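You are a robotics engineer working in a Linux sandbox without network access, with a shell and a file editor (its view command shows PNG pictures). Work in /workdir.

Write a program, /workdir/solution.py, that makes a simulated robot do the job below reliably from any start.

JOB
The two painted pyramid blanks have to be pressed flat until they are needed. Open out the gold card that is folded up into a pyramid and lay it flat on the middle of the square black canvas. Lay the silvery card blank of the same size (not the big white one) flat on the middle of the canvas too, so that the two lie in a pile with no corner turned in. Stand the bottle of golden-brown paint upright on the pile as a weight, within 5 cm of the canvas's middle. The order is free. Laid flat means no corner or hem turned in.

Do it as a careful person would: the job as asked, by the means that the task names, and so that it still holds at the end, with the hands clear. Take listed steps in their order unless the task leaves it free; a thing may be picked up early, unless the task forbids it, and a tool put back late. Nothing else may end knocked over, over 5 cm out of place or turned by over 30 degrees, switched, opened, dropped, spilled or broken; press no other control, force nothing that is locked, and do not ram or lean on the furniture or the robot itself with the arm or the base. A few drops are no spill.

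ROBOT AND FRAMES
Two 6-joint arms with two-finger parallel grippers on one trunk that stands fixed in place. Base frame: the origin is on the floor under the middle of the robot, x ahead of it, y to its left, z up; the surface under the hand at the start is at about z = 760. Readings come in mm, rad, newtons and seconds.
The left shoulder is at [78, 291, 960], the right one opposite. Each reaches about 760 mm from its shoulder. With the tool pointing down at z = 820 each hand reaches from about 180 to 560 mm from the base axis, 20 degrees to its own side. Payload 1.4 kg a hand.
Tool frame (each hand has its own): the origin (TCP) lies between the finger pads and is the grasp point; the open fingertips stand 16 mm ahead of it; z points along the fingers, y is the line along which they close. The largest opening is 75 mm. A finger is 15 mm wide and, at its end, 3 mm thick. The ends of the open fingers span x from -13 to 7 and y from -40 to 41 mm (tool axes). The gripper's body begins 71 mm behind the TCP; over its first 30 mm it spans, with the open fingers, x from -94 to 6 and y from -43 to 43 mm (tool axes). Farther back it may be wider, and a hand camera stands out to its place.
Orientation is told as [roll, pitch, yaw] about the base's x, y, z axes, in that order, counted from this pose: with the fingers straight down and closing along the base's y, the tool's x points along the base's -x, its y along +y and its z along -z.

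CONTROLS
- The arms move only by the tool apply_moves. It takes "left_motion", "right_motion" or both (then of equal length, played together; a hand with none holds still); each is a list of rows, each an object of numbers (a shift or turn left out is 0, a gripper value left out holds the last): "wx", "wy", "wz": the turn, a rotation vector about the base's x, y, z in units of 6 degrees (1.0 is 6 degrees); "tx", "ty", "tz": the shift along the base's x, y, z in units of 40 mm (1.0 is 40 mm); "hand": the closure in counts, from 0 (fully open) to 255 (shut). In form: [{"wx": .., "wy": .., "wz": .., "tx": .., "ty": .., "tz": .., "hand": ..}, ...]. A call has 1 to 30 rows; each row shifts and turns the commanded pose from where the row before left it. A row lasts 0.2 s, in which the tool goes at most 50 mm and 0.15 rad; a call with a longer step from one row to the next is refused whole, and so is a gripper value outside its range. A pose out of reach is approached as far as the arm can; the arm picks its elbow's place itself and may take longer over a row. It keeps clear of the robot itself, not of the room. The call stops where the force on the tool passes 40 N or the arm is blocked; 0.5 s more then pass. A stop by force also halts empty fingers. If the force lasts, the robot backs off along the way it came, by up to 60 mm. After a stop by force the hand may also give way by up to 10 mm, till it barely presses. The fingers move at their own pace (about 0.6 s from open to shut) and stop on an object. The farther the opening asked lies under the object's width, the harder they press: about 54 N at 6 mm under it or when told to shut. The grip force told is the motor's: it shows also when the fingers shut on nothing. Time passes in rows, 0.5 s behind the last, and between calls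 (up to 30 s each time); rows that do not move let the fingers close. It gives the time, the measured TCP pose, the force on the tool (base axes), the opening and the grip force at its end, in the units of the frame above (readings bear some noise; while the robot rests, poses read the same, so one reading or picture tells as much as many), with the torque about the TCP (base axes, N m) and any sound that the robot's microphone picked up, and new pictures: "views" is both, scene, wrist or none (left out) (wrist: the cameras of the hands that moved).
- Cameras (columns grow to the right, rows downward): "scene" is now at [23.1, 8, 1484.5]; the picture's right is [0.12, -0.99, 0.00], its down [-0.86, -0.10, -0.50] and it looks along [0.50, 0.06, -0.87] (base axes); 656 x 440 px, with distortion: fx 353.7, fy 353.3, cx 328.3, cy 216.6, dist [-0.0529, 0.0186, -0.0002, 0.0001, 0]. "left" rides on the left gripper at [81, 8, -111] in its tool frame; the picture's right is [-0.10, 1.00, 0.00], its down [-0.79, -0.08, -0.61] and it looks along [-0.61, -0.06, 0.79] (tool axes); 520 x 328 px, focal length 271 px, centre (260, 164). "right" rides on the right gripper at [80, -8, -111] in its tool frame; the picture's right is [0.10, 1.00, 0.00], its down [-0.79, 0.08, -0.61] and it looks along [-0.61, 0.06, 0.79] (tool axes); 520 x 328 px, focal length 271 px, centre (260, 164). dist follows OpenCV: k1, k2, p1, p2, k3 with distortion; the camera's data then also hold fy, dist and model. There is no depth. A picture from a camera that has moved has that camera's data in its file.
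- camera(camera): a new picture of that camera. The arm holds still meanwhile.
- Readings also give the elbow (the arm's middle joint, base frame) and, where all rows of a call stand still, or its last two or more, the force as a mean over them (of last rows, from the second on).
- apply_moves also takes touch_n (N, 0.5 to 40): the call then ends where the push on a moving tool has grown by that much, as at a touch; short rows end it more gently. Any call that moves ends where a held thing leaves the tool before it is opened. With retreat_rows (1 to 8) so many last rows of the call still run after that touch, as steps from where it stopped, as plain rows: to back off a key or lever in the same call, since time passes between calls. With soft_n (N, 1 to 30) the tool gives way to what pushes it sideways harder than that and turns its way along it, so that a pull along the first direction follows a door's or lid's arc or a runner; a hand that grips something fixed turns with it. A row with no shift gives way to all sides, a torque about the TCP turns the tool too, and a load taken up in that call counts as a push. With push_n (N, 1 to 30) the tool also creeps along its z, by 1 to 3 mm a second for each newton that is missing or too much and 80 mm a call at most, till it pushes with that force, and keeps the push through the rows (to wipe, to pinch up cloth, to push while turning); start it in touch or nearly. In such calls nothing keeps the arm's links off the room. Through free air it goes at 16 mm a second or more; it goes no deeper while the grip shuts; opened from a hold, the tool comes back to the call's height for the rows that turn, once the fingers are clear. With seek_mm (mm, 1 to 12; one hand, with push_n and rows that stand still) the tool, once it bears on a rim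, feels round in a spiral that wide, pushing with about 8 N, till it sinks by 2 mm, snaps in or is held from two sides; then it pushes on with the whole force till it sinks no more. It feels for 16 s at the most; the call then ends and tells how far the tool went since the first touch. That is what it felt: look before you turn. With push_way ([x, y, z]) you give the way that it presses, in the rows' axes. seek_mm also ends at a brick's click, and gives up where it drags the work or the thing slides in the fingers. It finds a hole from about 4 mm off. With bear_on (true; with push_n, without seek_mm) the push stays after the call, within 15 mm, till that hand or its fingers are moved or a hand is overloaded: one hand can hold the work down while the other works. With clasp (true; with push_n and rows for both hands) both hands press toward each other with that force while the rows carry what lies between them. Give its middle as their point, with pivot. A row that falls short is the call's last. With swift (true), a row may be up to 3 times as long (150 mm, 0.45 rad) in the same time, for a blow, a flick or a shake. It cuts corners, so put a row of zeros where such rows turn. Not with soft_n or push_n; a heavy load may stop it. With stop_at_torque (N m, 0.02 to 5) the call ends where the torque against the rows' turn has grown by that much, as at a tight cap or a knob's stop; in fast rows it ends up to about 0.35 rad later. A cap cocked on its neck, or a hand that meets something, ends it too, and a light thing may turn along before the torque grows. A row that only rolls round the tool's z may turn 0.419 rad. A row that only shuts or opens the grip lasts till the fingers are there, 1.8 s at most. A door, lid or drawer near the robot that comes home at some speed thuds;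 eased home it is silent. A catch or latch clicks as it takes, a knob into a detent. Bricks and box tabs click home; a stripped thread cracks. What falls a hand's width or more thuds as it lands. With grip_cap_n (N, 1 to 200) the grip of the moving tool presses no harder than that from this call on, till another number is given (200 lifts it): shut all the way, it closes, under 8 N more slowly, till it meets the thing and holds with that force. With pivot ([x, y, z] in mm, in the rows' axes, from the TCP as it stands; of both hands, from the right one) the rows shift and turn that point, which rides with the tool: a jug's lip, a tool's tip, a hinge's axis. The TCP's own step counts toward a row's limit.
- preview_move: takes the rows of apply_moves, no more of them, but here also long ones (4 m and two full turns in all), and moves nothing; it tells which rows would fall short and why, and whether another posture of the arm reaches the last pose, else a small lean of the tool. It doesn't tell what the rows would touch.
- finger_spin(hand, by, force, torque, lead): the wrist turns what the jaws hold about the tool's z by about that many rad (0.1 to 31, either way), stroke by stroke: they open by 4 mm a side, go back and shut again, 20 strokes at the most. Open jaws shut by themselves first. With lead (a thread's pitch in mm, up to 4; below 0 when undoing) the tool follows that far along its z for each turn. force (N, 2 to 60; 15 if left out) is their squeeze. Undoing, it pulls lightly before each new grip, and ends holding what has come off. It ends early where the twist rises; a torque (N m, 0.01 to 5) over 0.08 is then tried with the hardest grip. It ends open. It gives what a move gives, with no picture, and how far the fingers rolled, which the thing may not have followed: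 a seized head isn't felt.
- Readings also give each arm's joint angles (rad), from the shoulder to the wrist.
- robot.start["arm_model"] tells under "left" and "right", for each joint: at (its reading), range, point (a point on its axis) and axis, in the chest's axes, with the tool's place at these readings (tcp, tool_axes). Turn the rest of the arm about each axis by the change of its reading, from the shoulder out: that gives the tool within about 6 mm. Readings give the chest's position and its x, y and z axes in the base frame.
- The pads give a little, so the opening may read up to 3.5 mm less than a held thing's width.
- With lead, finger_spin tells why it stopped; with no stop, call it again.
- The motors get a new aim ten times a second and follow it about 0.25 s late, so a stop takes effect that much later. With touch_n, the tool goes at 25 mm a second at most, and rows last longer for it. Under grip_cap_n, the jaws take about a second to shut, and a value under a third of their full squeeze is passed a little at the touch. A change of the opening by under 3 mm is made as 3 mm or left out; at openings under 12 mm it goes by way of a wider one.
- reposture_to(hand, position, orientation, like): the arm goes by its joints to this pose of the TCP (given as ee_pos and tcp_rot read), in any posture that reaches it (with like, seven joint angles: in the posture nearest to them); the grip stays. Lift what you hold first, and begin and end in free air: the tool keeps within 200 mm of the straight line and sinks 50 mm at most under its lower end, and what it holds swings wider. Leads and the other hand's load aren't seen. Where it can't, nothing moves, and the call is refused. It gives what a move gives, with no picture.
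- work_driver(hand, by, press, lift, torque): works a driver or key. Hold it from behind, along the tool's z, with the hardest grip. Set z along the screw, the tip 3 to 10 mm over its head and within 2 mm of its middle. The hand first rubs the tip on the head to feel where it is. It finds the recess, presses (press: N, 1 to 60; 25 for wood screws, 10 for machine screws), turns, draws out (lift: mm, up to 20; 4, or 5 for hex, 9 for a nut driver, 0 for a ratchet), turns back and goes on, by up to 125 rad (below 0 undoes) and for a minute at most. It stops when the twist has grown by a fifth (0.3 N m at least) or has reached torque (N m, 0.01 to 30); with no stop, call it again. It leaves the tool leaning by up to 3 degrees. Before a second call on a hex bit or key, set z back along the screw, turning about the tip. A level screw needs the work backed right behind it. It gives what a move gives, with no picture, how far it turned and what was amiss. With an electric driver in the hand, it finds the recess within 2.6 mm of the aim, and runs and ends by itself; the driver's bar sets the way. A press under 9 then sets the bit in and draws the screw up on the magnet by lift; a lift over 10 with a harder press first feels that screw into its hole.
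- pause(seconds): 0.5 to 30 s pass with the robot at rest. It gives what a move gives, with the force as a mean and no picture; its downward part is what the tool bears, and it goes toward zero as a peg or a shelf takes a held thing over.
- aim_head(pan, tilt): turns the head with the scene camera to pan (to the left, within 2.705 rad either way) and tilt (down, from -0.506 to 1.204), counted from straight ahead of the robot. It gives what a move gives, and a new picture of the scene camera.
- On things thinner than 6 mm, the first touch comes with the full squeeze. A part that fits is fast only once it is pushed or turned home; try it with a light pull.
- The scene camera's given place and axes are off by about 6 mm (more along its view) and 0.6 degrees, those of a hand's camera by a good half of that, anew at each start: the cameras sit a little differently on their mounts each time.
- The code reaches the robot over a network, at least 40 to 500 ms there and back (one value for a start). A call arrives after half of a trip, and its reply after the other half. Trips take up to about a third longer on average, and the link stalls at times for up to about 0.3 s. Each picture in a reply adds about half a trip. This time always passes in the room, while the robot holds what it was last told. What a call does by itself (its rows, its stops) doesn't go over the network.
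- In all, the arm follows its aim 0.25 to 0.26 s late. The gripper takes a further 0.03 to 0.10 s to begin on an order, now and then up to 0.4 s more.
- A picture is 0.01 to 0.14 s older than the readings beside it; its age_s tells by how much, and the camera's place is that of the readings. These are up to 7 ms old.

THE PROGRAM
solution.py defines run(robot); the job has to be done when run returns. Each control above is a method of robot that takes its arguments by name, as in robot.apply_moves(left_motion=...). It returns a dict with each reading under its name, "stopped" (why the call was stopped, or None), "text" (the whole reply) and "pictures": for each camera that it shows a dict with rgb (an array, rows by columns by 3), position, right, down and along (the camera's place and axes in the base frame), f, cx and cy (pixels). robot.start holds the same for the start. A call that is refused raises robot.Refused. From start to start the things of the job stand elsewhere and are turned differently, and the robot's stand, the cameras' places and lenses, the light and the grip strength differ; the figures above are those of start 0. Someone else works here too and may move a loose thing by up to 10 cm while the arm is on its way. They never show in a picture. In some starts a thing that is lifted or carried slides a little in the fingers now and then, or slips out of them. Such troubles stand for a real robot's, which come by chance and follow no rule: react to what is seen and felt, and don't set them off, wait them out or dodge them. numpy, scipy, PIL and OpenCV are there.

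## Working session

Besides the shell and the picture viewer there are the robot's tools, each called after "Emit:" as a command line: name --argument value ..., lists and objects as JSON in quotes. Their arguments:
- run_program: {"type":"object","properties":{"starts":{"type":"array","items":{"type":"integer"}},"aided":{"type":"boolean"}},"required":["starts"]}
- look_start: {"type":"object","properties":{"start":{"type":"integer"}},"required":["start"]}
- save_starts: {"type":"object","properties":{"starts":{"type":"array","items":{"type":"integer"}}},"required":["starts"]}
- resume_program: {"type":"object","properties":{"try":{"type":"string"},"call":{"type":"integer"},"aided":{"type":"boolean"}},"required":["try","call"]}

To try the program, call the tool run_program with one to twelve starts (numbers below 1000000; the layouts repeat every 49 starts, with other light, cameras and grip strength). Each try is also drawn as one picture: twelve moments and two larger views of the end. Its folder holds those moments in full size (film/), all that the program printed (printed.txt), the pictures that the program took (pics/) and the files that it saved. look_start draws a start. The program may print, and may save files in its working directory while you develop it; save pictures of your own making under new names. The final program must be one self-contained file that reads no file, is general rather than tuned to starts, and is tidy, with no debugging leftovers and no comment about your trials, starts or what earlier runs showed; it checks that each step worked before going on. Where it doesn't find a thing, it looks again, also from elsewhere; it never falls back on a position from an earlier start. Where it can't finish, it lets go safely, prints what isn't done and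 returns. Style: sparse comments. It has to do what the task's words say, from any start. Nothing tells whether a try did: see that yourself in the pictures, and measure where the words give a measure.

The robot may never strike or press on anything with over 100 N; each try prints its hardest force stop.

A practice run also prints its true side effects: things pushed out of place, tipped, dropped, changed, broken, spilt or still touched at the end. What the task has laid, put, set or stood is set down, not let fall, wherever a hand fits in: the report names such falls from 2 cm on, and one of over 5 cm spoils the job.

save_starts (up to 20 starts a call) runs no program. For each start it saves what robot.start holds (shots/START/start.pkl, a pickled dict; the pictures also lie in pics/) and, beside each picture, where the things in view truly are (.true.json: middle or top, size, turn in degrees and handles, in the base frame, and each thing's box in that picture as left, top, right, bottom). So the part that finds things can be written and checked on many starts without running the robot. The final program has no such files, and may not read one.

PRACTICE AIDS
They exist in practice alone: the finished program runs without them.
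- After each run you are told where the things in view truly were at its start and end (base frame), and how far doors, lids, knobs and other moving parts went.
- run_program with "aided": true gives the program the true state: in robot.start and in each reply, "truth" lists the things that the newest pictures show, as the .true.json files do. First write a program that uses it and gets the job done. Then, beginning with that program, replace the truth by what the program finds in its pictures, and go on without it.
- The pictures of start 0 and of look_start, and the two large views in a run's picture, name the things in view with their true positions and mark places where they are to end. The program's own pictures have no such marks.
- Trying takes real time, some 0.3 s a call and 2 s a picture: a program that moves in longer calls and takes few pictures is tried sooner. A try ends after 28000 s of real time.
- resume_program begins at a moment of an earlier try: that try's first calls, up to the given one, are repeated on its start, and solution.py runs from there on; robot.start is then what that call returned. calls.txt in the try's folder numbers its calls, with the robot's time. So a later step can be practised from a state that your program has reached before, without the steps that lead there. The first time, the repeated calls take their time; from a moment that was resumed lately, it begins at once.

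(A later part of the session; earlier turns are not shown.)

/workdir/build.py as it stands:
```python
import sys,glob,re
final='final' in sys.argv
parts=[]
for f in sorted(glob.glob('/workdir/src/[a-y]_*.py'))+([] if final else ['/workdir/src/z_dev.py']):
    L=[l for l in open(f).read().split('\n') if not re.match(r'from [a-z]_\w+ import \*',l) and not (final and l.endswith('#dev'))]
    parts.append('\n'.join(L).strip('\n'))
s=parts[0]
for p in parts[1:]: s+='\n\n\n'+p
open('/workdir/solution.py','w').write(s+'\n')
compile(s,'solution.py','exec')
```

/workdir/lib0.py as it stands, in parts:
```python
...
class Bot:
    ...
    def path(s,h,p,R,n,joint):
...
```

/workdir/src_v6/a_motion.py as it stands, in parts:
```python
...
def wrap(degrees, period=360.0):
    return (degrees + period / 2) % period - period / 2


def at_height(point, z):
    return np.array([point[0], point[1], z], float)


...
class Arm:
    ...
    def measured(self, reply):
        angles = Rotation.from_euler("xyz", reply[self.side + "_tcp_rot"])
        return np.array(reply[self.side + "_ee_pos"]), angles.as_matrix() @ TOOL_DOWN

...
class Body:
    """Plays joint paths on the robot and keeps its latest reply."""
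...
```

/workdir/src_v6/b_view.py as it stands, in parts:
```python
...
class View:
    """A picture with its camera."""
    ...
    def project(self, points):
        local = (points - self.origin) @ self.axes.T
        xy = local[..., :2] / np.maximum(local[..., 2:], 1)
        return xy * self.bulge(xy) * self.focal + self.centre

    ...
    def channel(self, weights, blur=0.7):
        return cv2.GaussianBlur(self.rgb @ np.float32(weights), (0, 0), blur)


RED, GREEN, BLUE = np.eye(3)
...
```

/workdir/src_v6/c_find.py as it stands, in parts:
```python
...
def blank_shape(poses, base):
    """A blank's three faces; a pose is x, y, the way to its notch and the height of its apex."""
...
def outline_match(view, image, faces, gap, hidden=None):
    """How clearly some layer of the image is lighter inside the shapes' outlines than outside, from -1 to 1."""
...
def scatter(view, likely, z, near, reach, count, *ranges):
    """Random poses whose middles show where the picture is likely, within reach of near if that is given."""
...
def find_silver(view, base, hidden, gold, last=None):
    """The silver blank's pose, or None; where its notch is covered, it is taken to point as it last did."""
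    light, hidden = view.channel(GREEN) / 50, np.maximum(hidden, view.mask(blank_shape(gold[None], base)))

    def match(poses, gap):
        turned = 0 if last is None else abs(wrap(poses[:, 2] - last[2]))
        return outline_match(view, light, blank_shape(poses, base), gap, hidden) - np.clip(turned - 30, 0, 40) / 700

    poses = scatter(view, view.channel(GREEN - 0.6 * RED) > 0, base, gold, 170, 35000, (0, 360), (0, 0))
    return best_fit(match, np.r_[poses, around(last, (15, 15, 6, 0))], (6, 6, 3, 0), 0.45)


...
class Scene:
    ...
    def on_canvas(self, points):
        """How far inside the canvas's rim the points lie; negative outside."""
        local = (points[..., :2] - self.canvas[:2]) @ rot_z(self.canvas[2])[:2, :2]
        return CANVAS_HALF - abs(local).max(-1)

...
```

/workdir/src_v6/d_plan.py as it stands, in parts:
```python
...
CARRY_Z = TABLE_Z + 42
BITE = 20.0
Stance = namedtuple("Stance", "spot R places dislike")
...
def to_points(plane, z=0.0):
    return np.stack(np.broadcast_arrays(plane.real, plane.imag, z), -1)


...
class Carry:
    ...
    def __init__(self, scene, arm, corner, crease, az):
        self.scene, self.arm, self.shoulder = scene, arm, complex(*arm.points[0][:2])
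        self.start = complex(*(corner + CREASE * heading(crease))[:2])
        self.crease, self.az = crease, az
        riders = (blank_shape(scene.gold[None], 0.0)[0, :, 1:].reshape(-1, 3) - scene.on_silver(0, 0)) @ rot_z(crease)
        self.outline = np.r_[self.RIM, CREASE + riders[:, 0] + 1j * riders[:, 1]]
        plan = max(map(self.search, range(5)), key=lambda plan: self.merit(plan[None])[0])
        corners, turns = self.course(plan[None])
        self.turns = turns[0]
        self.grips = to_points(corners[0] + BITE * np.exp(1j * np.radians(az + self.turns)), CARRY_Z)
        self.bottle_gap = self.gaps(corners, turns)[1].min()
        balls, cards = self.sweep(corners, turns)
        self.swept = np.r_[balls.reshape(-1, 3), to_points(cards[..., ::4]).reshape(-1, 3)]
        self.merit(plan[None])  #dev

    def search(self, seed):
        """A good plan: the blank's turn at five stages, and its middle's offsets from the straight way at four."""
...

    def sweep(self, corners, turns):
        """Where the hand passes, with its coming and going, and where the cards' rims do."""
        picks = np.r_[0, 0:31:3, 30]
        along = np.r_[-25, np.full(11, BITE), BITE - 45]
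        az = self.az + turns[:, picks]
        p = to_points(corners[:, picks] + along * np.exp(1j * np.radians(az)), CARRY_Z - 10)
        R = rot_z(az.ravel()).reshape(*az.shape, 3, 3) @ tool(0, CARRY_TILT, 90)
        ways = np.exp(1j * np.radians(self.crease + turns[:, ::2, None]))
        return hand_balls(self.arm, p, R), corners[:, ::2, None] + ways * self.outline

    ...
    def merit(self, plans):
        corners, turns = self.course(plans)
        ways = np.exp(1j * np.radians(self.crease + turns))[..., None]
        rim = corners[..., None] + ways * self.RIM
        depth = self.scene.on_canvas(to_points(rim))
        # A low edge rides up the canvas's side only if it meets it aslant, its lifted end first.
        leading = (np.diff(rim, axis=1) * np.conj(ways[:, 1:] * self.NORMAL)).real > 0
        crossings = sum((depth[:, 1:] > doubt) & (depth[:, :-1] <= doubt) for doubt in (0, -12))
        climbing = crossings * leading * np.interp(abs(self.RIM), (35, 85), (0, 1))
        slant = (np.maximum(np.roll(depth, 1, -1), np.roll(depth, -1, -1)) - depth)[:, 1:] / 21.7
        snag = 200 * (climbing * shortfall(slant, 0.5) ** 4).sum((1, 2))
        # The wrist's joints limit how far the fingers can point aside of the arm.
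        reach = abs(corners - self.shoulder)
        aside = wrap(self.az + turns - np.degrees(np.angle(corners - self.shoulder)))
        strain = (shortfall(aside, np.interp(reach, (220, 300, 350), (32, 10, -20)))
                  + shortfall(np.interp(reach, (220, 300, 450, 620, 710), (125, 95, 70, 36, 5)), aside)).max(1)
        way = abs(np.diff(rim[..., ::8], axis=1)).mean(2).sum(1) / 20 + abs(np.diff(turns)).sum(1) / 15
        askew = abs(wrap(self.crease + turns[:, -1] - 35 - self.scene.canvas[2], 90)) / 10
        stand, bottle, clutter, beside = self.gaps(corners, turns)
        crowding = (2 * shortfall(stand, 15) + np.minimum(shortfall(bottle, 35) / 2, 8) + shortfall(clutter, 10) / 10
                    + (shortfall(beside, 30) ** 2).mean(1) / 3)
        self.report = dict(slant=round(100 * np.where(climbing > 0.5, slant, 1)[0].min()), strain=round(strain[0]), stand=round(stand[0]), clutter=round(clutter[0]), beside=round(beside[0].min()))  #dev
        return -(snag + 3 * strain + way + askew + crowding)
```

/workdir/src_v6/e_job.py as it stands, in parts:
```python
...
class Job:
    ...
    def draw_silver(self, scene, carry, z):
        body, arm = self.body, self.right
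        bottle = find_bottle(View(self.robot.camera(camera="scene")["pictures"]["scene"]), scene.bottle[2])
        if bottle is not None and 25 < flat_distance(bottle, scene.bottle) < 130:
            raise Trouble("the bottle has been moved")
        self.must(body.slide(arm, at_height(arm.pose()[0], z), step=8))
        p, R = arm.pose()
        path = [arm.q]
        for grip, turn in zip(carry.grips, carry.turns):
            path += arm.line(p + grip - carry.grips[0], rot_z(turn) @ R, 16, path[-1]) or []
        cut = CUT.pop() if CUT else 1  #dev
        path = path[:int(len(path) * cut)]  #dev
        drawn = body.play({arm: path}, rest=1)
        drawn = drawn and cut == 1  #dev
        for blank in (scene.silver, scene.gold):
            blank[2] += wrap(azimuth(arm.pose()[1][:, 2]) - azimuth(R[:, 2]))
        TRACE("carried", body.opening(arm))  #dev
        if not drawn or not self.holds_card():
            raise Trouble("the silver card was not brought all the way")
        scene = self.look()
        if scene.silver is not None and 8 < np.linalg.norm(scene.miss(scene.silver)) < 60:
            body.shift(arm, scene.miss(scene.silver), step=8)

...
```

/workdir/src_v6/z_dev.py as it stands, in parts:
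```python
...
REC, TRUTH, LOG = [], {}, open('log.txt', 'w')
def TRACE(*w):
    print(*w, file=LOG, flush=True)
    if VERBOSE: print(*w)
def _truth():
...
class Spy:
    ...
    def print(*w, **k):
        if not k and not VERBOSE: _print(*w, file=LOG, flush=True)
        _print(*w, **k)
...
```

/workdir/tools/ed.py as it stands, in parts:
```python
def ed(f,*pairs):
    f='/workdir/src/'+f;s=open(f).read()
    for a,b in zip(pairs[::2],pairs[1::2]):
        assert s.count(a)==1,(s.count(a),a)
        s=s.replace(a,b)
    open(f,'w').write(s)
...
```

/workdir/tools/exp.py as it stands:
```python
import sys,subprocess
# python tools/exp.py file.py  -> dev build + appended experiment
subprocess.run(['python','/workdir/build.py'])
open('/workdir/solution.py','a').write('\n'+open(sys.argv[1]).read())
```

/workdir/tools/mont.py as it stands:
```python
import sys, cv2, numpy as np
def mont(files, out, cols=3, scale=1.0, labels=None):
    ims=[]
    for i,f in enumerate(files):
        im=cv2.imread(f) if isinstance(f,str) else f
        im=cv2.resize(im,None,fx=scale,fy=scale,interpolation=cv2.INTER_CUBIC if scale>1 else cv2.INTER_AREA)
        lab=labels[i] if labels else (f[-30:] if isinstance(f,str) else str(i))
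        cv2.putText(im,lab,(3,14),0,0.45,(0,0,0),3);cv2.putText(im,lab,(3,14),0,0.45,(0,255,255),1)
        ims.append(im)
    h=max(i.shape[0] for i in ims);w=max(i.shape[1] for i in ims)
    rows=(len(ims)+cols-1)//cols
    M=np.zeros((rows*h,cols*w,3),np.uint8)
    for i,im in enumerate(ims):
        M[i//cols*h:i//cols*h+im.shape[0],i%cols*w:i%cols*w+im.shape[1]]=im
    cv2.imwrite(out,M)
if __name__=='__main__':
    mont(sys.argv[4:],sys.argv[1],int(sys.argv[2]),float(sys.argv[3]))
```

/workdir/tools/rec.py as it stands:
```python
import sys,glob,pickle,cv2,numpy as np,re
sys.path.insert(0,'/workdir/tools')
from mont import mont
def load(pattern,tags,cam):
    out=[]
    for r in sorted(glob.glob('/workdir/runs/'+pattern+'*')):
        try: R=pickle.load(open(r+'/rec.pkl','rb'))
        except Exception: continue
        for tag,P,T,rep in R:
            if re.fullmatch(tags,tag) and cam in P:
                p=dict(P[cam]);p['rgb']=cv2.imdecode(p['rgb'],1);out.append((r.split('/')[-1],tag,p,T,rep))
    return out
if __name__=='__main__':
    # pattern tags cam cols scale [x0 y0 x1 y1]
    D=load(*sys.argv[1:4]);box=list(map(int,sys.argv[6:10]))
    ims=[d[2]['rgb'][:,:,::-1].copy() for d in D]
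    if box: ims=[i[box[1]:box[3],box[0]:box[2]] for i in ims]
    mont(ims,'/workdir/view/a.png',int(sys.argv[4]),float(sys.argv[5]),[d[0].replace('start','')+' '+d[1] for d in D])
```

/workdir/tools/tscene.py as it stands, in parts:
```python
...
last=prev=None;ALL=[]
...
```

Emit:
run_program --starts '[128,135]' --aided true

```text
start 128: the program ran to its end; ended at 138 s after 77 calls; force stops 0; side effects: none; picture: runs/039_start128/film.png
truly, at the start (base frame, mm): folded gold pyramid middle [726.0, 42.0, 792.0], its own corners [[603.0, 50.0, 767.0], [603.0, 41.0, 767.0], [789.0, -68.0, 762.0], [795.0, 148.0, 762.0]], 73% lying open; middle of the canvas top [351.0, 2.0, 775.0], turned -29.0 degrees; top silver blank middle [672.0, 39.0, 764.0], its own corners [[774.0, -99.0, 764.0], [828.0, 110.0, 761.0], [615.0, 164.0, 767.0], [558.0, -41.0, 766.0]], 100% lying open; gold paint bottle middle [582.0, -251.0, 807.0], turned 47.0 degrees; black canvas panel middle [351.0, 2.0, 768.0], turned -29.0 degrees; gold paint cap middle [582.0, -251.0, 849.0], turned 47.0 degrees
truly, at the end (base frame, mm): folded gold pyramid middle [597.0, 1.0, 790.0], its own corners [[460.0, -8.0, 785.0], [484.0, -53.0, 760.0], [698.0, -82.0, 760.0], [630.0, 123.0, 762.0]], 80% lying open; middle of the canvas top [349.0, 3.0, 775.0], turned -28.0 degrees; top silver blank middle [361.0, 4.0, 777.0], its own corners [[529.0, 37.0, 776.0], [363.0, 176.0, 777.0], [223.0, 6.0, 779.0], [384.0, -134.0, 781.0]], 100% lying open; gold paint bottle middle [439.0, -450.0, 807.0], turned 20.0 degrees; black canvas panel middle [349.0, 3.0, 768.0], turned -28.0 degrees; gold paint cap middle [439.0, -450.0, 849.0], turned 20.0 degrees; dish of gold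 paint middle [590.0, -480.0, 774.0], turned 90.0 degrees; dish of white glue middle [515.0, 625.0, 774.0], turned 90.0 degrees; dial middle [290.0, -570.0, 808.0], turned to 0.0 degrees (shut 0.0, open 355.0); kitchen timer middle [290.0, -570.0, 777.0], turned 100.0 degrees; big white pyramid blank middle [564.0, 336.0, 761.0], its own corners [[425.0, 494.0, 762.0], [361.0, 234.0, 761.0], [656.0, 186.0, 764.0], [698.0, 445.0, 765.0]], 100% lying open; tape rail middle [405.0, 770.0, 785.0], turned 90.0 degrees; dish of silver paint middle [690.0, -480.0, 774.0], turned 90.0 degrees
truly, parts that move: dial turns from 0 (shut) to 355 (open) degrees: 0 at the start, 0 to 0 on the way, 0 at the end

start 135: the program ran to its end; ended at 90 s after 56 calls; force stops 0; side effects: none; picture: runs/039_start135/film.png
truly, at the start (base frame, mm): folded gold pyramid middle [726.0, 142.0, 792.0], its own corners [[603.0, 150.0, 767.0], [603.0, 141.0, 767.0], [789.0, 32.0, 762.0], [795.0, 248.0, 762.0]], 73% lying open; middle of the canvas top [369.0, 81.0, 775.0], turned -33.0 degrees; top silver blank middle [672.0, 139.0, 764.0], its own corners [[774.0, 1.0, 764.0], [828.0, 210.0, 761.0], [615.0, 264.0, 767.0], [558.0, 59.0, 766.0]], 100% lying open; gold paint bottle middle [756.0, -197.0, 807.0], turned -9.0 degrees; black canvas panel middle [369.0, 81.0, 768.0], turned -33.0 degrees; dial middle [290.0, -470.0, 808.0], turned to 0.0 degrees (shut 0.0, open 355.0); kitchen timer middle [290.0, -470.0, 777.0], turned 100.0 degrees
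truly, at the end (base frame, mm): folded gold pyramid middle [400.0, 141.0, 803.0], its own corners [[332.0, 36.0, 779.0], [348.0, 26.0, 780.0], [525.0, 148.0, 771.0], [337.0, 252.0, 777.0]], 76% lying open; middle of the canvas top [307.0, 87.0, 775.0], turned -20.0 degrees; top silver blank middle [364.0, 81.0, 777.0], its own corners [[532.0, 113.0, 773.0], [367.0, 253.0, 775.0], [227.0, 84.0, 779.0], [386.0, -57.0, 779.0]], 100% lying open; gold paint bottle middle [756.0, -197.0, 807.0], turned -9.0 degrees; black canvas panel middle [307.0, 87.0, 768.0], turned -20.0 degrees; dish of gold paint middle [590.0, -380.0, 774.0], turned 90.0 degrees; gold paint cap middle [756.0, -197.0, 849.0], turned -9.0 degrees; big white pyramid blank middle [564.0, 436.0, 761.0], its own corners [[425.0, 594.0, 762.0], [361.0, 334.0, 761.0], [656.0, 286.0, 764.0], [698.0, 545.0, 765.0]], 100% lying open; dish of silver paint middle [690.0, -380.0, 774.0], turned 90.0 degrees
truly, parts that move: dial turns from 0 (shut) to 355 (open) degrees: 0 at the start, 0 to 0 on the way, 0 at the end
```

```bash
cd /workdir && for s in 128 135; do grep "piece\|room" runs/039_start$s/log.txt | sed 's/open [0-9.]* //g; s/ w .*//' | cut -c1-170; done; python - <<'E'
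import sys
sys.path.insert(0,'tools')
from rec import *
A=load('039_start128','draw_silver','scene');B=load('039_start135','draw_silver','scene')
ims=[d[2]['rgb'][:,:,::-1].copy()[100:320,200:460] for d in A[1:9]+B[1:9]]
mont(ims,'view/a.png',4,1.5,[str(i) for i in range(8)]*2)
E
```

```text
room [0. 0. 0.] az 27 bottle gap -62 [31. 51. 57. 66. 84. 95.] {'slant': 65, 'strain': 0, 'stand': 82, 'clutter': 88, 'beside': 22}
room [0. 0. 0.] az 27 bottle gap 79 [31. 43. 52. 63. 85. 96.] {'slant': 53, 'strain': 0, 'stand': 85, 'clutter': 89, 'beside': 22}
piece 0 [581. -42. 807.] [579. -42. 805.] [4.4, 1.5, -2.9] can [351   2] sil [344  27] c321 az -12 top 45 gold [370  40] c368 az -178 top 88
piece 3 [580. -77. 807.] [577. -77. 804.] [2.2, 1.9, -1.7] can [351   2] sil [334   2] c310 az -6 top 46 gold [360  19] c356 az -172 top 88
piece 6 [ 579. -107.  807.] [ 579. -106.  810.] [-7.3, -0.5, 3.6] can [351   2] sil [327 -17] c304 az -1 top 53 gold [354   4] c349 az -167 top 90
piece 9 [ 578. -129.  807.] [ 577. -128.  806.] [-5.9, 0.4, 1.1] can [351   2] sil [318 -32] c296 az 4 top 50 gold [342  -7] c338 az -162 top 89
piece 12 [ 570. -143.  807.] [ 570. -145.  804.] [7.3, 0.6, -4.8] can [351   2] sil [305 -42] c285 az 7 top 48 gold [328 -15] c324 az -158 top 89
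piece 15 [ 549. -144.  807.] [ 551. -146.  806.] [6.3, 1.1, -3.5] can [351   2] sil [296 -41] c266 az 8 top 50 gold [327 -27] c320 az -157 top 97
piece 18 [ 522. -144.  807.] [ 526. -146.  808.] [5.9, 0.7, -2.6] can [351   2] sil [275 -39] c237 az 15 top 59 gold [312 -40] c304 az -155 top 99
piece 21 [ 484. -139.  807.] [ 483. -138.  807.] [4.7, 0.2, -3.3] can [349   3] sil [175 -13] c156 az 30 top 52 gold [280 -12] c277 az -147 top 88
piece 24 [ 446. -130.  807.] [ 443. -130.  806.] [4.7, -1.0, -2.3] can [349   3] sil [112   1] c95 az 40 top 53 gold [256  -3] c251 az -161 top 89
piece 27 [ 408. -121.  807.] [ 405. -120.  808.] [5.3, -2.7, -2.2] can [349   3] sil [61 12] c45 az 46 top 55 gold [253  -2] c249 az -162 top 88
piece 30 [ 382. -114.  807.] [ 380. -114.  807.] [5.0, 0.3, -2.1] can [349   3] sil [27 19] c12 az 49 top 54 gold [251  -5] c248 az -165 top 85
room [0. 0. 0.] az 36 bottle gap 126 [29. 12. 14. 27. 50. 90.] {'slant': 38, 'strain': 0, 'stand': 100, 'clutter': 100, 'beside': 23}
piece 0 [569.  85. 822.] [567.  87. 820.] [0.6, -0.2, 0.4] can [369  81] sil [326  48] c308 az -18 top 48 gold [353  54] c354 az 176 top 87
piece 3 [557.  86. 822.] [555.  88. 821.] [6.7, 4.3, -4.4] can [369  81] sil [320  29] c301 az -26 top 48 gold [348  31] c346 az 168 top 87
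piece 6 [547.  89. 822.] [547.  89. 822.] [4.9, 3.9, -2.9] can [369  81] sil [315  16] c295 az -32 top 49 gold [343  16] c341 az 162 top 87
piece 9 [537.  91. 822.] [537.  91. 822.] [1.5, 1.0, -0.7] can [369  81] sil [306  18] c287 az -32 top 50 gold [334  18] c332 az 162 top 87
piece 12 [524.  86. 822.] [528.  83. 824.] [5.6, 3.8, -2.0] can [366  82] sil [300  11] c280 az -32 top 51 gold [330  12] c327 az 162 top 88
piece 15 [503.  68. 822.] [508.  65. 826.] [5.4, 4.4, -3.9] can [357  84] sil [286   1] c265 az -27 top 53 gold [323   6] c319 az 167 top 89
piece 18 [479.  48. 822.] [485.  45. 826.] [4.2, 3.6, -2.9] can [338  87] sil [276  -3] c253 az -20 top 54 gold [314   6] c310 az 175 top 89
piece 21 [448.  22. 822.] [453.  23. 827.] [2.3, 2.3, -3.8] can [307  87] sil [257   7] c233 az -4 top 56 gold [297  17] c293 az -173 top 89
piece 24 [423.   2. 822.] [423.   3. 824.] [4.2, 1.9, -5.0] can [307  87] sil [217  10] c187 az 7 top 56 gold [255  24] c250 az -160 top 91
piece 27 [407. -11. 822.] [410. -10. 825.] [0.3, 1.8, -2.5] can [307  87] sil [175  12] c152 az 19 top 59 gold [217  31] c213 az -148 top 94
piece 30 [393. -20. 822.] [393. -20. 823.] [0.8, -0.2, 0.0] can [307  87] sil [134  13] c114 az 30 top 60 gold [172  41] c172 az -136 top 95
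piece 33 [380. -26. 822.] [380. -26. 822.] [-5.7, -0.6, 1.9] can [307  87] sil [95 13] c78 az 41 top 62 gold [124  47] c129 az -125 top 99
piece 36 [371. -28. 822.] [371. -28. 822.] [-2.5, -1.1, 1.3] can [307  87] sil [72 10] c57 az 48 top 64 gold [94 48] c103 az -118 top 101
```

View /workdir/view/a.png

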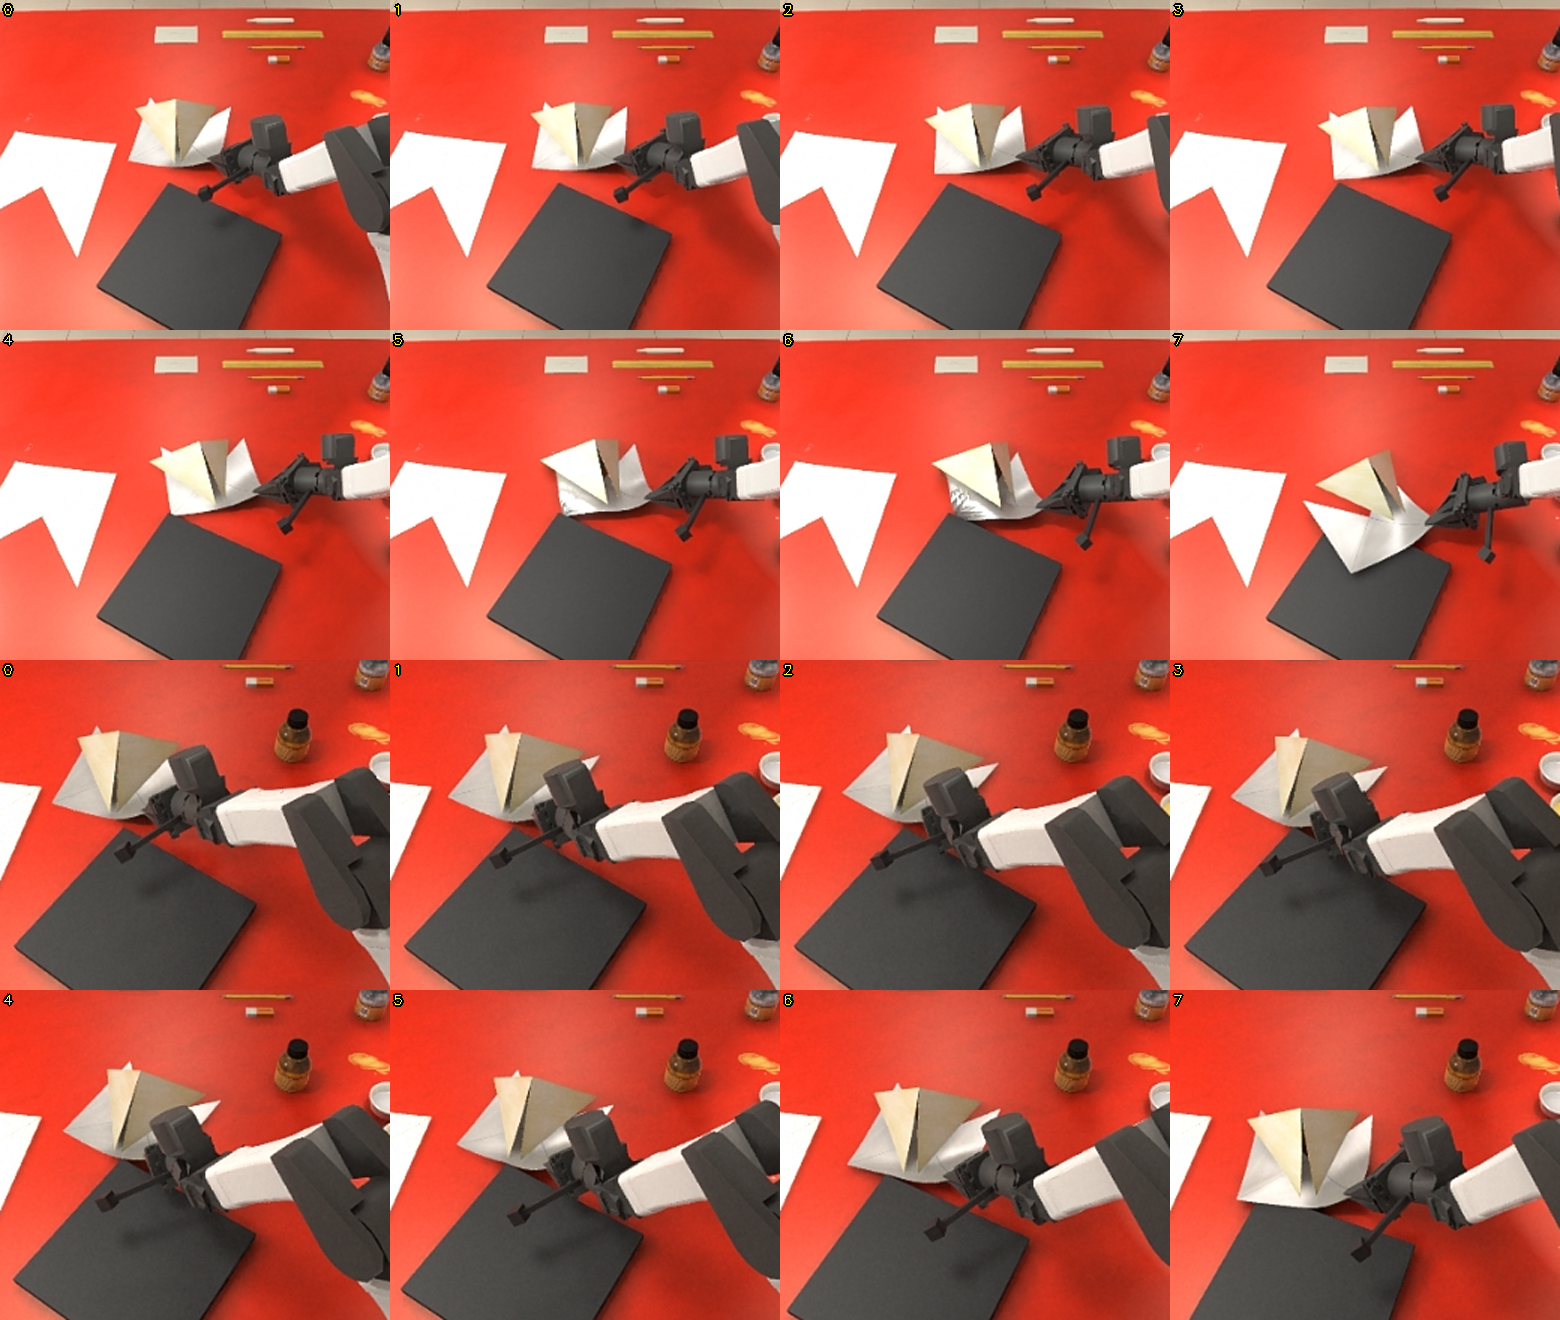

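```bash
cd /workdir && cat > /tmp/e8.py <<'E'
_play = Body.play
def play(self, paths, *a, **k):
    import sys
    if sys._getframe(1).f_code.co_name != 'draw_silver': return _play(self, paths, *a, **k)
    (arm, path), = paths.items()
    n = max(3, len(path) // 8)
    for i in range(0, len(path), n):
        _play(self, {arm: path[i:i + n]}, views='both')
        TRACE('piece', i, np.round(arm.measured(self.reply)[0]), _truth(), TRUTH['folded gold pyramid']['own_corners'][0][2])
    raise SystemExit
Body.play = play
_ds = Job.draw_silver
Job.draw_silver = lambda self, scene, carry, z: _ds(self, scene, carry, z + 28)
_r2 = run
def run(robot):
    try: _r2(robot)
    except SystemExit: pass
E
python tools/exp.py /tmp/e8.py
cat > tools/pieces.py <<'E'
import sys,re,glob,numpy as np
n=lambda s:np.array([float(x) for x in re.findall(r'-?\d+\.?\d*',s)])
for d in sorted(glob.glob('/workdir/runs/'+sys.argv[1]+'*')):
    o=[];c0=None
    for l in open(d+'/log.txt'):
        m=re.search(r'can \[(.*?)\] sil \[(.*?)\] c(\d+) az (\S+) top (\d+).*gold \[(.*?)\] c(\d+) az (\S+) top (\d+)',l)
        if not m or not (l.startswith('piece') or c0 is None): continue
        c,s,g=n(m.group(1)),n(m.group(2)),n(m.group(6));a=np.radians(float(m.group(4)));R=np.array([[np.cos(a),np.sin(a)],[-np.sin(a),np.cos(a)]])
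        if c0 is None: c0=c
        o.append('can%d top%s g(%d,%d,%d)'%(np.linalg.norm(c-c0),m.group(5),*(R@(g-s)),(float(m.group(8))-float(m.group(4)))%360))
    print(d.split('/')[-1],' | '.join(o))
E
```

```text
(no output)
```

Emit:
run_program --starts '[128,135]' --aided true

```text
start 128: the program ran to its end; ended at 139 s after 74 calls; force stops 0; side effects: none; picture: runs/040_start128/film.png
truly, at the start (base frame, mm): folded gold pyramid middle [726.0, 42.0, 792.0], its own corners [[603.0, 50.0, 767.0], [603.0, 41.0, 767.0], [789.0, -68.0, 762.0], [795.0, 148.0, 762.0]], 73% lying open; middle of the canvas top [351.0, 2.0, 775.0], turned -29.0 degrees; top silver blank middle [672.0, 39.0, 764.0], its own corners [[774.0, -99.0, 764.0], [828.0, 110.0, 761.0], [615.0, 164.0, 767.0], [558.0, -41.0, 766.0]], 100% lying open; gold paint bottle middle [582.0, -251.0, 807.0], turned 47.0 degrees; black canvas panel middle [351.0, 2.0, 768.0], turned -29.0 degrees; gold paint cap middle [582.0, -251.0, 849.0], turned 47.0 degrees
truly, at the end (base frame, mm): folded gold pyramid middle [389.0, 57.0, 805.0], its own corners [[334.0, -54.0, 778.0], [346.0, -60.0, 779.0], [515.0, 74.0, 776.0], [317.0, 161.0, 776.0]], 75% lying open; middle of the canvas top [351.0, 2.0, 775.0], turned -29.0 degrees; top silver blank middle [361.0, -1.0, 777.0], its own corners [[530.0, 32.0, 777.0], [364.0, 171.0, 776.0], [224.0, 1.0, 779.0], [385.0, -139.0, 780.0]], 100% lying open; gold paint bottle middle [439.0, -449.0, 807.0], turned 20.0 degrees; black canvas panel middle [351.0, 2.0, 768.0], turned -29.0 degrees; gold paint cap middle [439.0, -449.0, 849.0], turned 20.0 degrees; dish of gold paint middle [590.0, -480.0, 774.0], turned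 90.0 degrees; dish of white glue middle [515.0, 625.0, 774.0], turned 90.0 degrees; dial middle [290.0, -570.0, 808.0], turned to 0.0 degrees (shut 0.0, open 355.0); big white pyramid blank middle [564.0, 336.0, 761.0], its own corners [[425.0, 494.0, 762.0], [361.0, 234.0, 761.0], [656.0, 186.0, 764.0], [698.0, 445.0, 765.0]], 100% lying open; tape rail middle [405.0, 770.0, 785.0], turned 90.0 degrees
truly, parts that move: dial turns from 0 (shut) to 355 (open) degrees: 0 at the start, 0 to 0 on the way, 0 at the end

start 135: the program ran to its end; ended at 91 s after 53 calls; force stops 0; side effects: none; picture: runs/040_start135/film.png
truly, at the start (base frame, mm): folded gold pyramid middle [726.0, 142.0, 792.0], its own corners [[603.0, 150.0, 767.0], [603.0, 141.0, 767.0], [789.0, 32.0, 762.0], [795.0, 248.0, 762.0]], 73% lying open; middle of the canvas top [369.0, 81.0, 775.0], turned -33.0 degrees; top silver blank middle [672.0, 139.0, 764.0], its own corners [[774.0, 1.0, 764.0], [828.0, 210.0, 761.0], [615.0, 264.0, 767.0], [558.0, 59.0, 766.0]], 100% lying open; gold paint bottle middle [756.0, -197.0, 807.0], turned -9.0 degrees; black canvas panel middle [369.0, 81.0, 768.0], turned -33.0 degrees; dial middle [290.0, -470.0, 808.0], turned to 0.0 degrees (shut 0.0, open 355.0); kitchen timer middle [290.0, -470.0, 777.0], turned 100.0 degrees
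truly, at the end (base frame, mm): folded gold pyramid middle [364.0, 153.0, 804.0], its own corners [[311.0, 38.0, 779.0], [335.0, 30.0, 779.0], [488.0, 181.0, 776.0], [284.0, 252.0, 776.0]], 79% lying open; middle of the canvas top [369.0, 81.0, 775.0], turned -33.0 degrees; top silver blank middle [364.0, 73.0, 777.0], its own corners [[533.0, 99.0, 777.0], [373.0, 244.0, 776.0], [227.0, 79.0, 779.0], [383.0, -66.0, 780.0]], 100% lying open; gold paint bottle middle [756.0, -197.0, 807.0], turned -9.0 degrees; black canvas panel middle [369.0, 81.0, 768.0], turned -33.0 degrees; dish of gold paint middle [590.0, -380.0, 774.0], turned 90.0 degrees; gold paint cap middle [756.0, -197.0, 849.0], turned -9.0 degrees; big white pyramid blank middle [564.0, 436.0, 761.0], its own corners [[425.0, 594.0, 762.0], [361.0, 334.0, 761.0], [656.0, 286.0, 764.0], [698.0, 545.0, 765.0]], 100% lying open; dish of silver paint middle [690.0, -380.0, 774.0], turned 90.0 degrees
truly, parts that move: dial turns from 0 (shut) to 355 (open) degrees: 0 at the start, 0 to 0 on the way, 0 at the end
```

```bash
cd /workdir && python tools/pieces.py 039; python tools/pieces.py 040; python - <<'E'
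import sys
sys.path.insert(0,'tools')
from rec import *
A=load('040_start128','draw_silver','right');B=load('040_start135','draw_silver','right')
ims=[d[2]['rgb'][:,:,::-1].copy()[:260,60:500] for d in A[1:5]+B[1:5]]
mont(ims,'view/a.png',4,0.9,[str(i) for i in range(4)]*2)
E
```

```text
039_start128 can0 top7 g(33,19,193) | can0 top45 g(22,18,194) | can0 top46 g(24,19,194) | can0 top53 g(26,21,194) | can0 top50 g(25,23,194) | can0 top48 g(26,23,195) | can0 top50 g(32,9,195) | can0 top59 g(35,-10,190) | can2 top52 g(91,-51,183) | can2 top53 g(107,-95,159) | can2 top55 g(123,-147,152) | can2 top54 g(128,-184,146)
039_start135 can0 top7 g(33,19,193) | can0 top48 g(23,14,194) | can0 top48 g(24,14,194) | can0 top49 g(23,14,194) | can0 top50 g(23,14,194) | can3 top51 g(24,16,194) | can12 top53 g(30,21,194) | can31 top54 g(32,21,195) | can62 top56 g(39,12,191) | can62 top56 g(39,9,193) | can62 top59 g(45,4,193) | can62 top60 g(46,5,194) | can62 top62 g(44,6,194) | can62 top64 g(42,9,194)
040_start128 can0 top7 g(33,19,193) | can0 top75 g(37,22,194) | can0 top75 g(37,23,194) | can0 top76 g(38,23,193) | can0 top74 g(38,23,193) | can0 top76 g(41,23,193) | can0 top80 g(42,20,193) | can0 top80 g(41,19,194) | can0 top79 g(40,17,193) | can0 top81 g(48,18,197) | can0 top81 g(48,17,197)
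040_start135 can0 top7 g(33,19,193) | can0 top73 g(31,34,196) | can0 top74 g(23,60,207) | can0 top73 g(24,61,207) | can0 top75 g(25,61,208) | can0 top77 g(28,63,208) | can0 top81 g(30,64,207) | can0 top83 g(30,61,208) | can0 top86 g(39,58,205) | can0 top88 g(38,56,205) | can0 top89 g(38,56,205)
```

View /workdir/view/a.png

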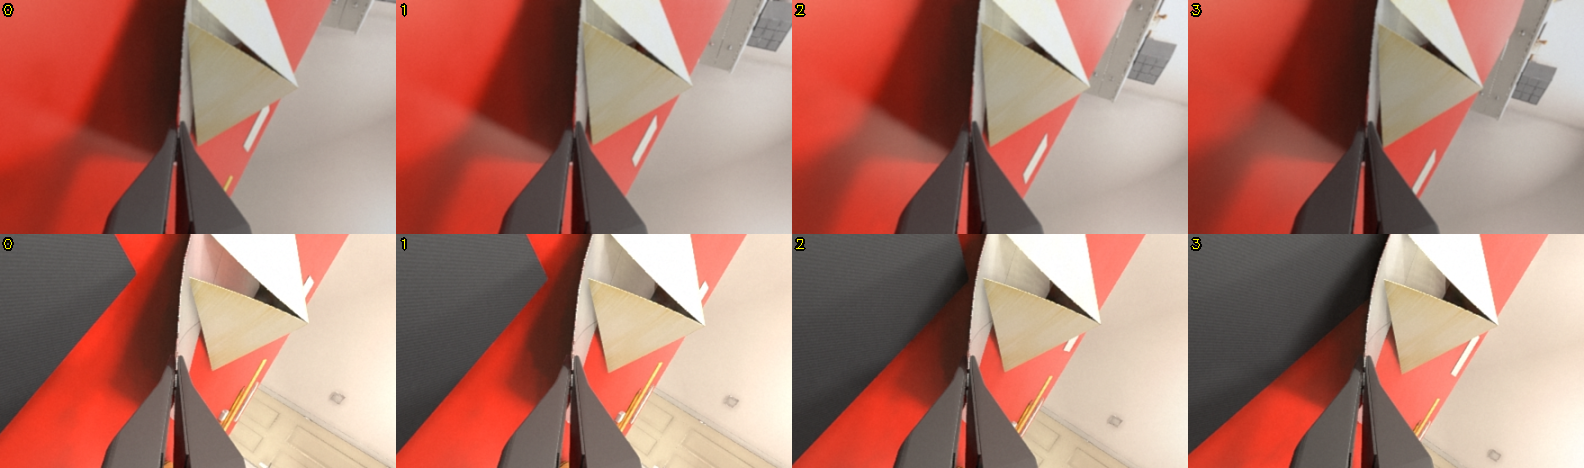

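```bash
cd /workdir && python - <<'E'
import sys
sys.path[:0]=['tools','src']
from rec import *
from b_view import *
for pat in ('039_start128','040_start128','039_start135','040_start135'):
    D=load(pat,'draw_silver','scene')
    for d in (D[0],D[2]):
        T=d[3];S=np.array(T['top silver blank']['own_corners']);G=np.array(T['folded gold pyramid']['own_corners'])
        print(pat,'silver z',S[:,2]-760,'gold z',G[:,2]-760,'seam s',np.linalg.norm(G[:2,:2]-S[3,:2],axis=1).round())
ims=[]
for pat in ('039_start128','040_start128'):
    d=load(pat,'draw_silver','scene')[2];v=View(d[2]);im=cv2.resize(d[2]['rgb'][:,:,::-1],None,fx=6,fy=6,interpolation=cv2.INTER_CUBIC)
    S=np.array(d[3]['top silver blank']['own_corners'])
    off=np.array([-11.,-3,0])
    for z,c in ((761,(255,0,0)),(777,(0,255,0)),(793,(255,255,0))):
        P=np.array([at_height(S[3]+(S[2]-S[3])*t,z) for t in np.linspace(0,1,11)])+off
        for p in v.project(P): cv2.circle(im,tuple(np.int32((p+0.5)*6)),2,c,-1)
    ims.append(im[150*6:230*6,270*6:400*6])
mont(ims,'view/a.png',2,1,['low','high'])
E
```

```text
039_start128 silver z [ 1.  0.  3. 35.] gold z [2. 3. 0. 1.] seam s [95. 81.]
039_start128 silver z [ 1.  0.  4. 46.] gold z [ 7. 10.  0.  0.] seam s [99. 80.]
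040_start128 silver z [ 1.  0.  3. 36.] gold z [2. 3. 0. 1.] seam s [96. 83.]
040_start128 silver z [ 1.  0. 12. 75.] gold z [29. 35.  0.  0.] seam s [96. 80.]
039_start135 silver z [ 2.  0.  3. 40.] gold z [2. 1. 0. 1.] seam s [91. 78.]
039_start135 silver z [ 3.  0.  3. 48.] gold z [2. 3. 0. 0.] seam s [88. 75.]
040_start135 silver z [ 2.  0.  3. 41.] gold z [2. 2. 0. 1.] seam s [91. 76.]
040_start135 silver z [13.  0.  2. 74.] gold z [11. 20.  0.  0.] seam s [108.  77.]
```

View /workdir/view/a.png

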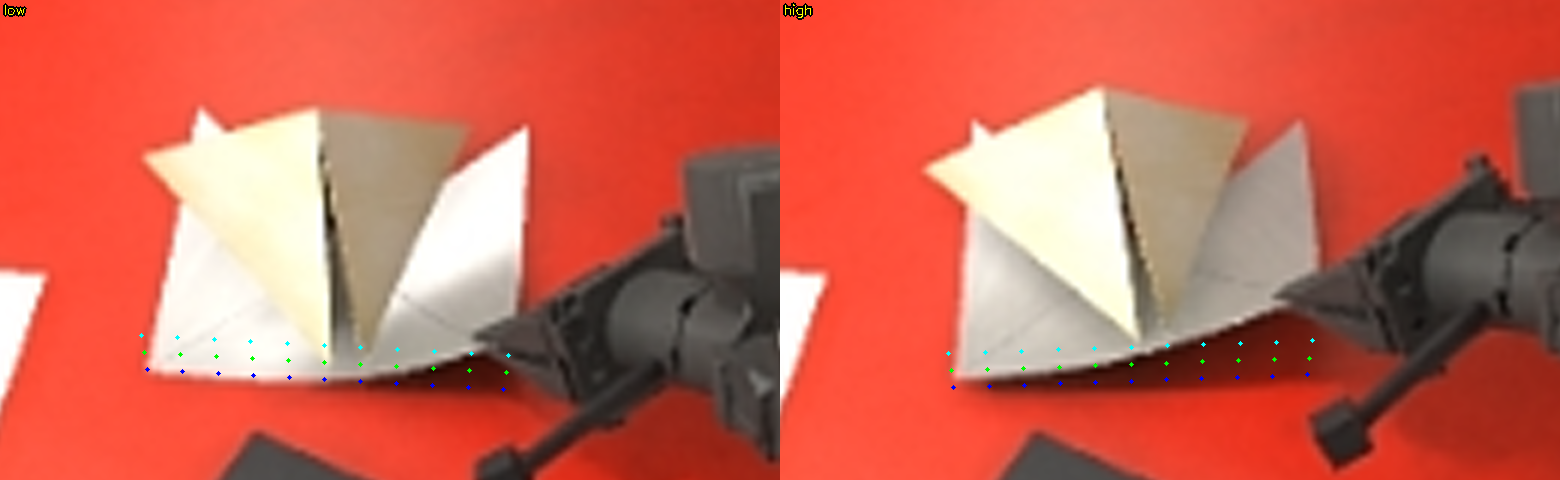

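```bash
cd /workdir && python - <<'E'
import sys;sys.path.insert(0,'tools')
from ed import *
ed('d_plan.py','''        climbing = crossings * leading * np.interp(abs(self.RIM), (35, 85), (0, 1))
''','''        leading = leading | np.roll(leading, 1, -1) | np.roll(leading, -1, -1)
        climbing = crossings * leading * np.interp(abs(self.RIM), (55, 105), (0, 1))
''',
'''        self.bottle_gap = self.gaps''','''        self.grips[:, 2] += CROSSING_LIFT * self.lifts(corners[0], self.turns)
        self.bottle_gap = self.gaps''',
'''    def sweep(self, corners, turns):''','''    def lifts(self, corners, turns):
        """From 0 to 1: the corner is held high only while the edges beside it cross the canvas's rim."""
        edges = self.RIM[(abs(self.RIM) > 30) & (abs(np.angle(self.RIM)) > 0.78)]
        depth = self.scene.on_canvas(to_points(corners[:, None] + np.exp(1j * np.radians(self.crease + turns))[:, None] * edges))
        rising = np.interp(np.maximum.accumulate(depth.max(1)), (-50, -25), (0, 1))
        return np.minimum(rising, np.interp(self.SHARES, (0.8, 1), (1, 0)))

    def sweep(self, corners, turns):''',
'BITE = 20.0','CROSSING_LIFT = 22.0\nBITE = 20.0')
ed('e_job.py','''p + grip - carry.grips[0], rot_z''','''p + grip - at_height(carry.grips[0], CARRY_Z), rot_z''')
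ed('c_find.py','''        turned = 0 if last is None else abs(wrap(poses[:, 2] - last[2]))
        return outline_match(view, light, blank_shape(poses, base), gap, hidden) - np.clip(turned - 30, 0, 40) / 700
''','''        score = outline_match(view, light, blank_shape(poses, base), gap, hidden)
        if last is not None:
            score += np.interp(np.linalg.norm(poses[:, :2] - last[:2], axis=1), (15, 200), (0.1, 0.04))
            score -= np.interp(abs(wrap(poses[:, 2] - last[2])), (30, 70), (0, 0.06))
        return score
''',
'''    poses = scatter(view, view.channel(GREEN - 0.6 * RED) > 0, base, gold, 170, 35000, (0, 360), (0, 0))
''','''    poses = scatter(view, view.channel(GREEN - 0.6 * RED) > 0, base, gold, 170, 35000, (0, 360), (0, 0))
''')
E
cat tools/tscene.py; python tools/tplan.py 37 30 23 31 29 4 28 0
```

```text
import sys,time;sys.path[:0]=['/workdir/tools','/workdir/src']
from tfind import *
last=prev=None;ALL=[]
for run,tag,p,T,rep in load(sys.argv[1],sys.argv[2],'scene'):
    if run!=prev: last=None
    prev=run
    if last and abs(wrap(tsilver(T)[2]-last.silver[2]))>15:
        turn=tsilver(T)[2]-last.silver[2];last.silver[2]+=turn;last.gold[2]+=turn
    MATCH.clear();t=time.time();s=Scene(p,last)
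    if not s.missing(): last=s
    e=[np.array(eval(d(a,b,per) or '[999,0,0]'),float) for a,b,per in ((s.canvas,tcanvas(T),90),(s.gold,tgold(T),360),(s.silver,tsilver(T),360),(s.bottle,tbottle(T),360))]
    bad=max(np.abs(x[:2]-e[0][:2]).max() for x in e)>float(sys.argv[3]) or max(abs(x[2]) for x in e)>5 or min(MATCH)<0.48
    ALL.append([MATCH[0],MATCH[1],MATCH[-2],MATCH[-1]])
    if bad or abs(e[1][-1])>12: print(run[-7:],tag[:6],'c',d(s.canvas,tcanvas(T),90),'g',d(s.gold,tgold(T)),'s',d(s.silver,tsilver(T)),'b',d(s.bottle,tbottle(T)),np.round(MATCH,2))
print(len(ALL),np.min(ALL,0).round(2),np.percentile(ALL,10,axis=0).round(2))
37 room 0 off 5 bgap 127 [30, 14, 16, 32, 54, 90] 62 0 96 161 23
30 room 0 off -3 bgap 57 [30, 16, 28, 36, 70, 79] 24 0 23 147 23
23 room 0 off 4 bgap -33 [30, 18, 25, 64, 84, 95] 18 0 24 177 25
31 room 0 off 4 bgap -30 [30, 29, 15, 20, 63, 95] 21 0 17 203 25
29 room 20 off 7 bgap 148 [30, 17, 20, 49, 83, 86] 25 0 109 174 27
4 room 0 off 4 bgap 15 [30, 18, 45, 67, 83, 98] 25 0 44 184 25
28 room 0 off 5 bgap 144 [30, 20, 47, 63, 83, 91] 58 0 72 183 20
0 room 0 off 5 bgap 36 [30, 27, 50, 73, 85, 90] 37 0 78 204 20
5.841822624206543
```

View /workdir/view/a.png

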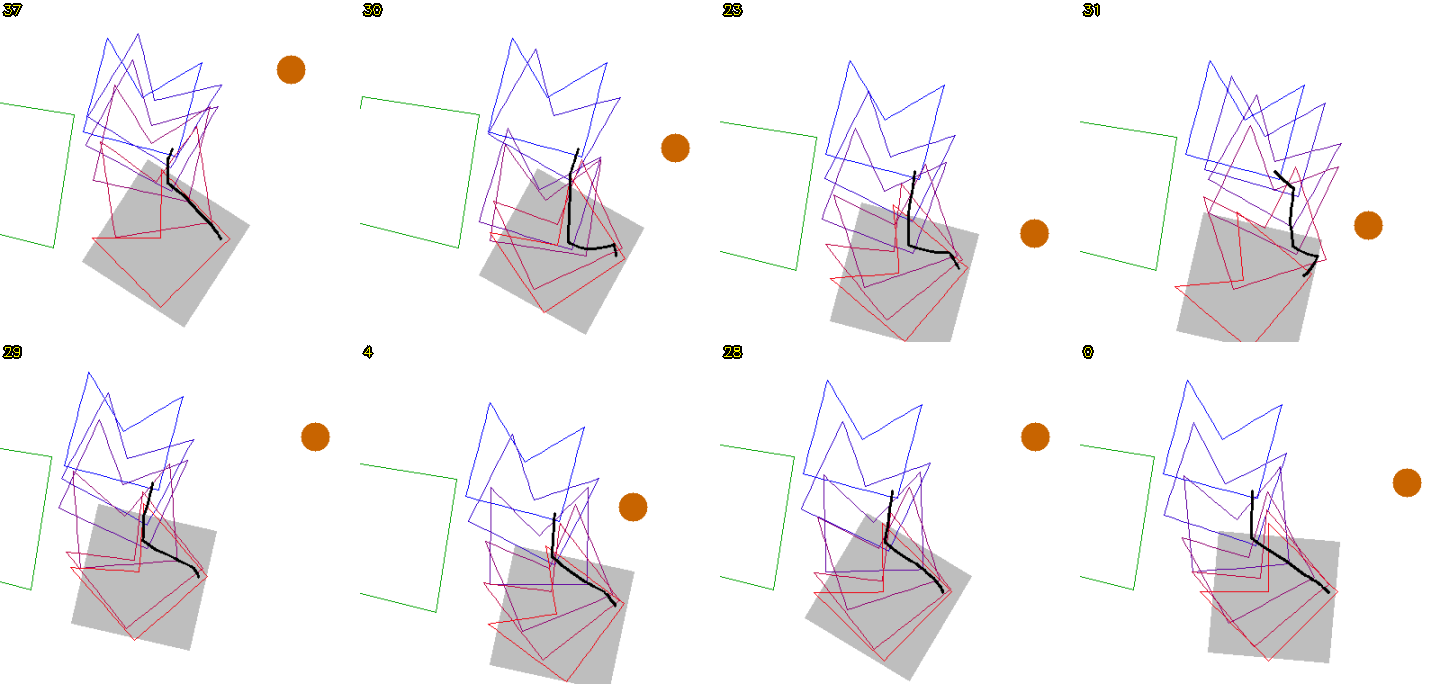

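```bash
cd /workdir && sed -i 's/(-50, -25), (0, 1))/(-42, -20), (0, 1))/' src/d_plan.py && time python tools/tscene.py 038 survey 12 2>&1 | grep -v "128 surv" | cut -c1-170 | head -40; python build.py
```

```text
tart121 survey c [-5,-1,-1] g [-3,2,-1,4] s [-4,-1,-1,0] b [-2,1,0] [0.61 0.84 0.43 0.45 0.68]
tart122 survey c [-21,5,1] g [-16,4,0,1] s [-19,5,-1,0] b [-23,11,0] [0.6  0.82 0.46 0.46 0.61]
tart126 survey c [-8,-11,0] g [-2,-4,-2,2] s [-4,-5,1,0] b [5,-12,0] [0.83 0.85 0.79 0.75]
tart126 survey c [-9,-9,0] g [-6,-9,0,-1] s [-8,-8,-2,0] b [5,-12,0] [0.79 0.85 0.81 0.82 0.65]
112 [0.52 0.71 0.45 0.21] [0.6  0.82 0.64 0.22]
real	3m15.475s
user	3m7.869s
sys	0m9.831s
```

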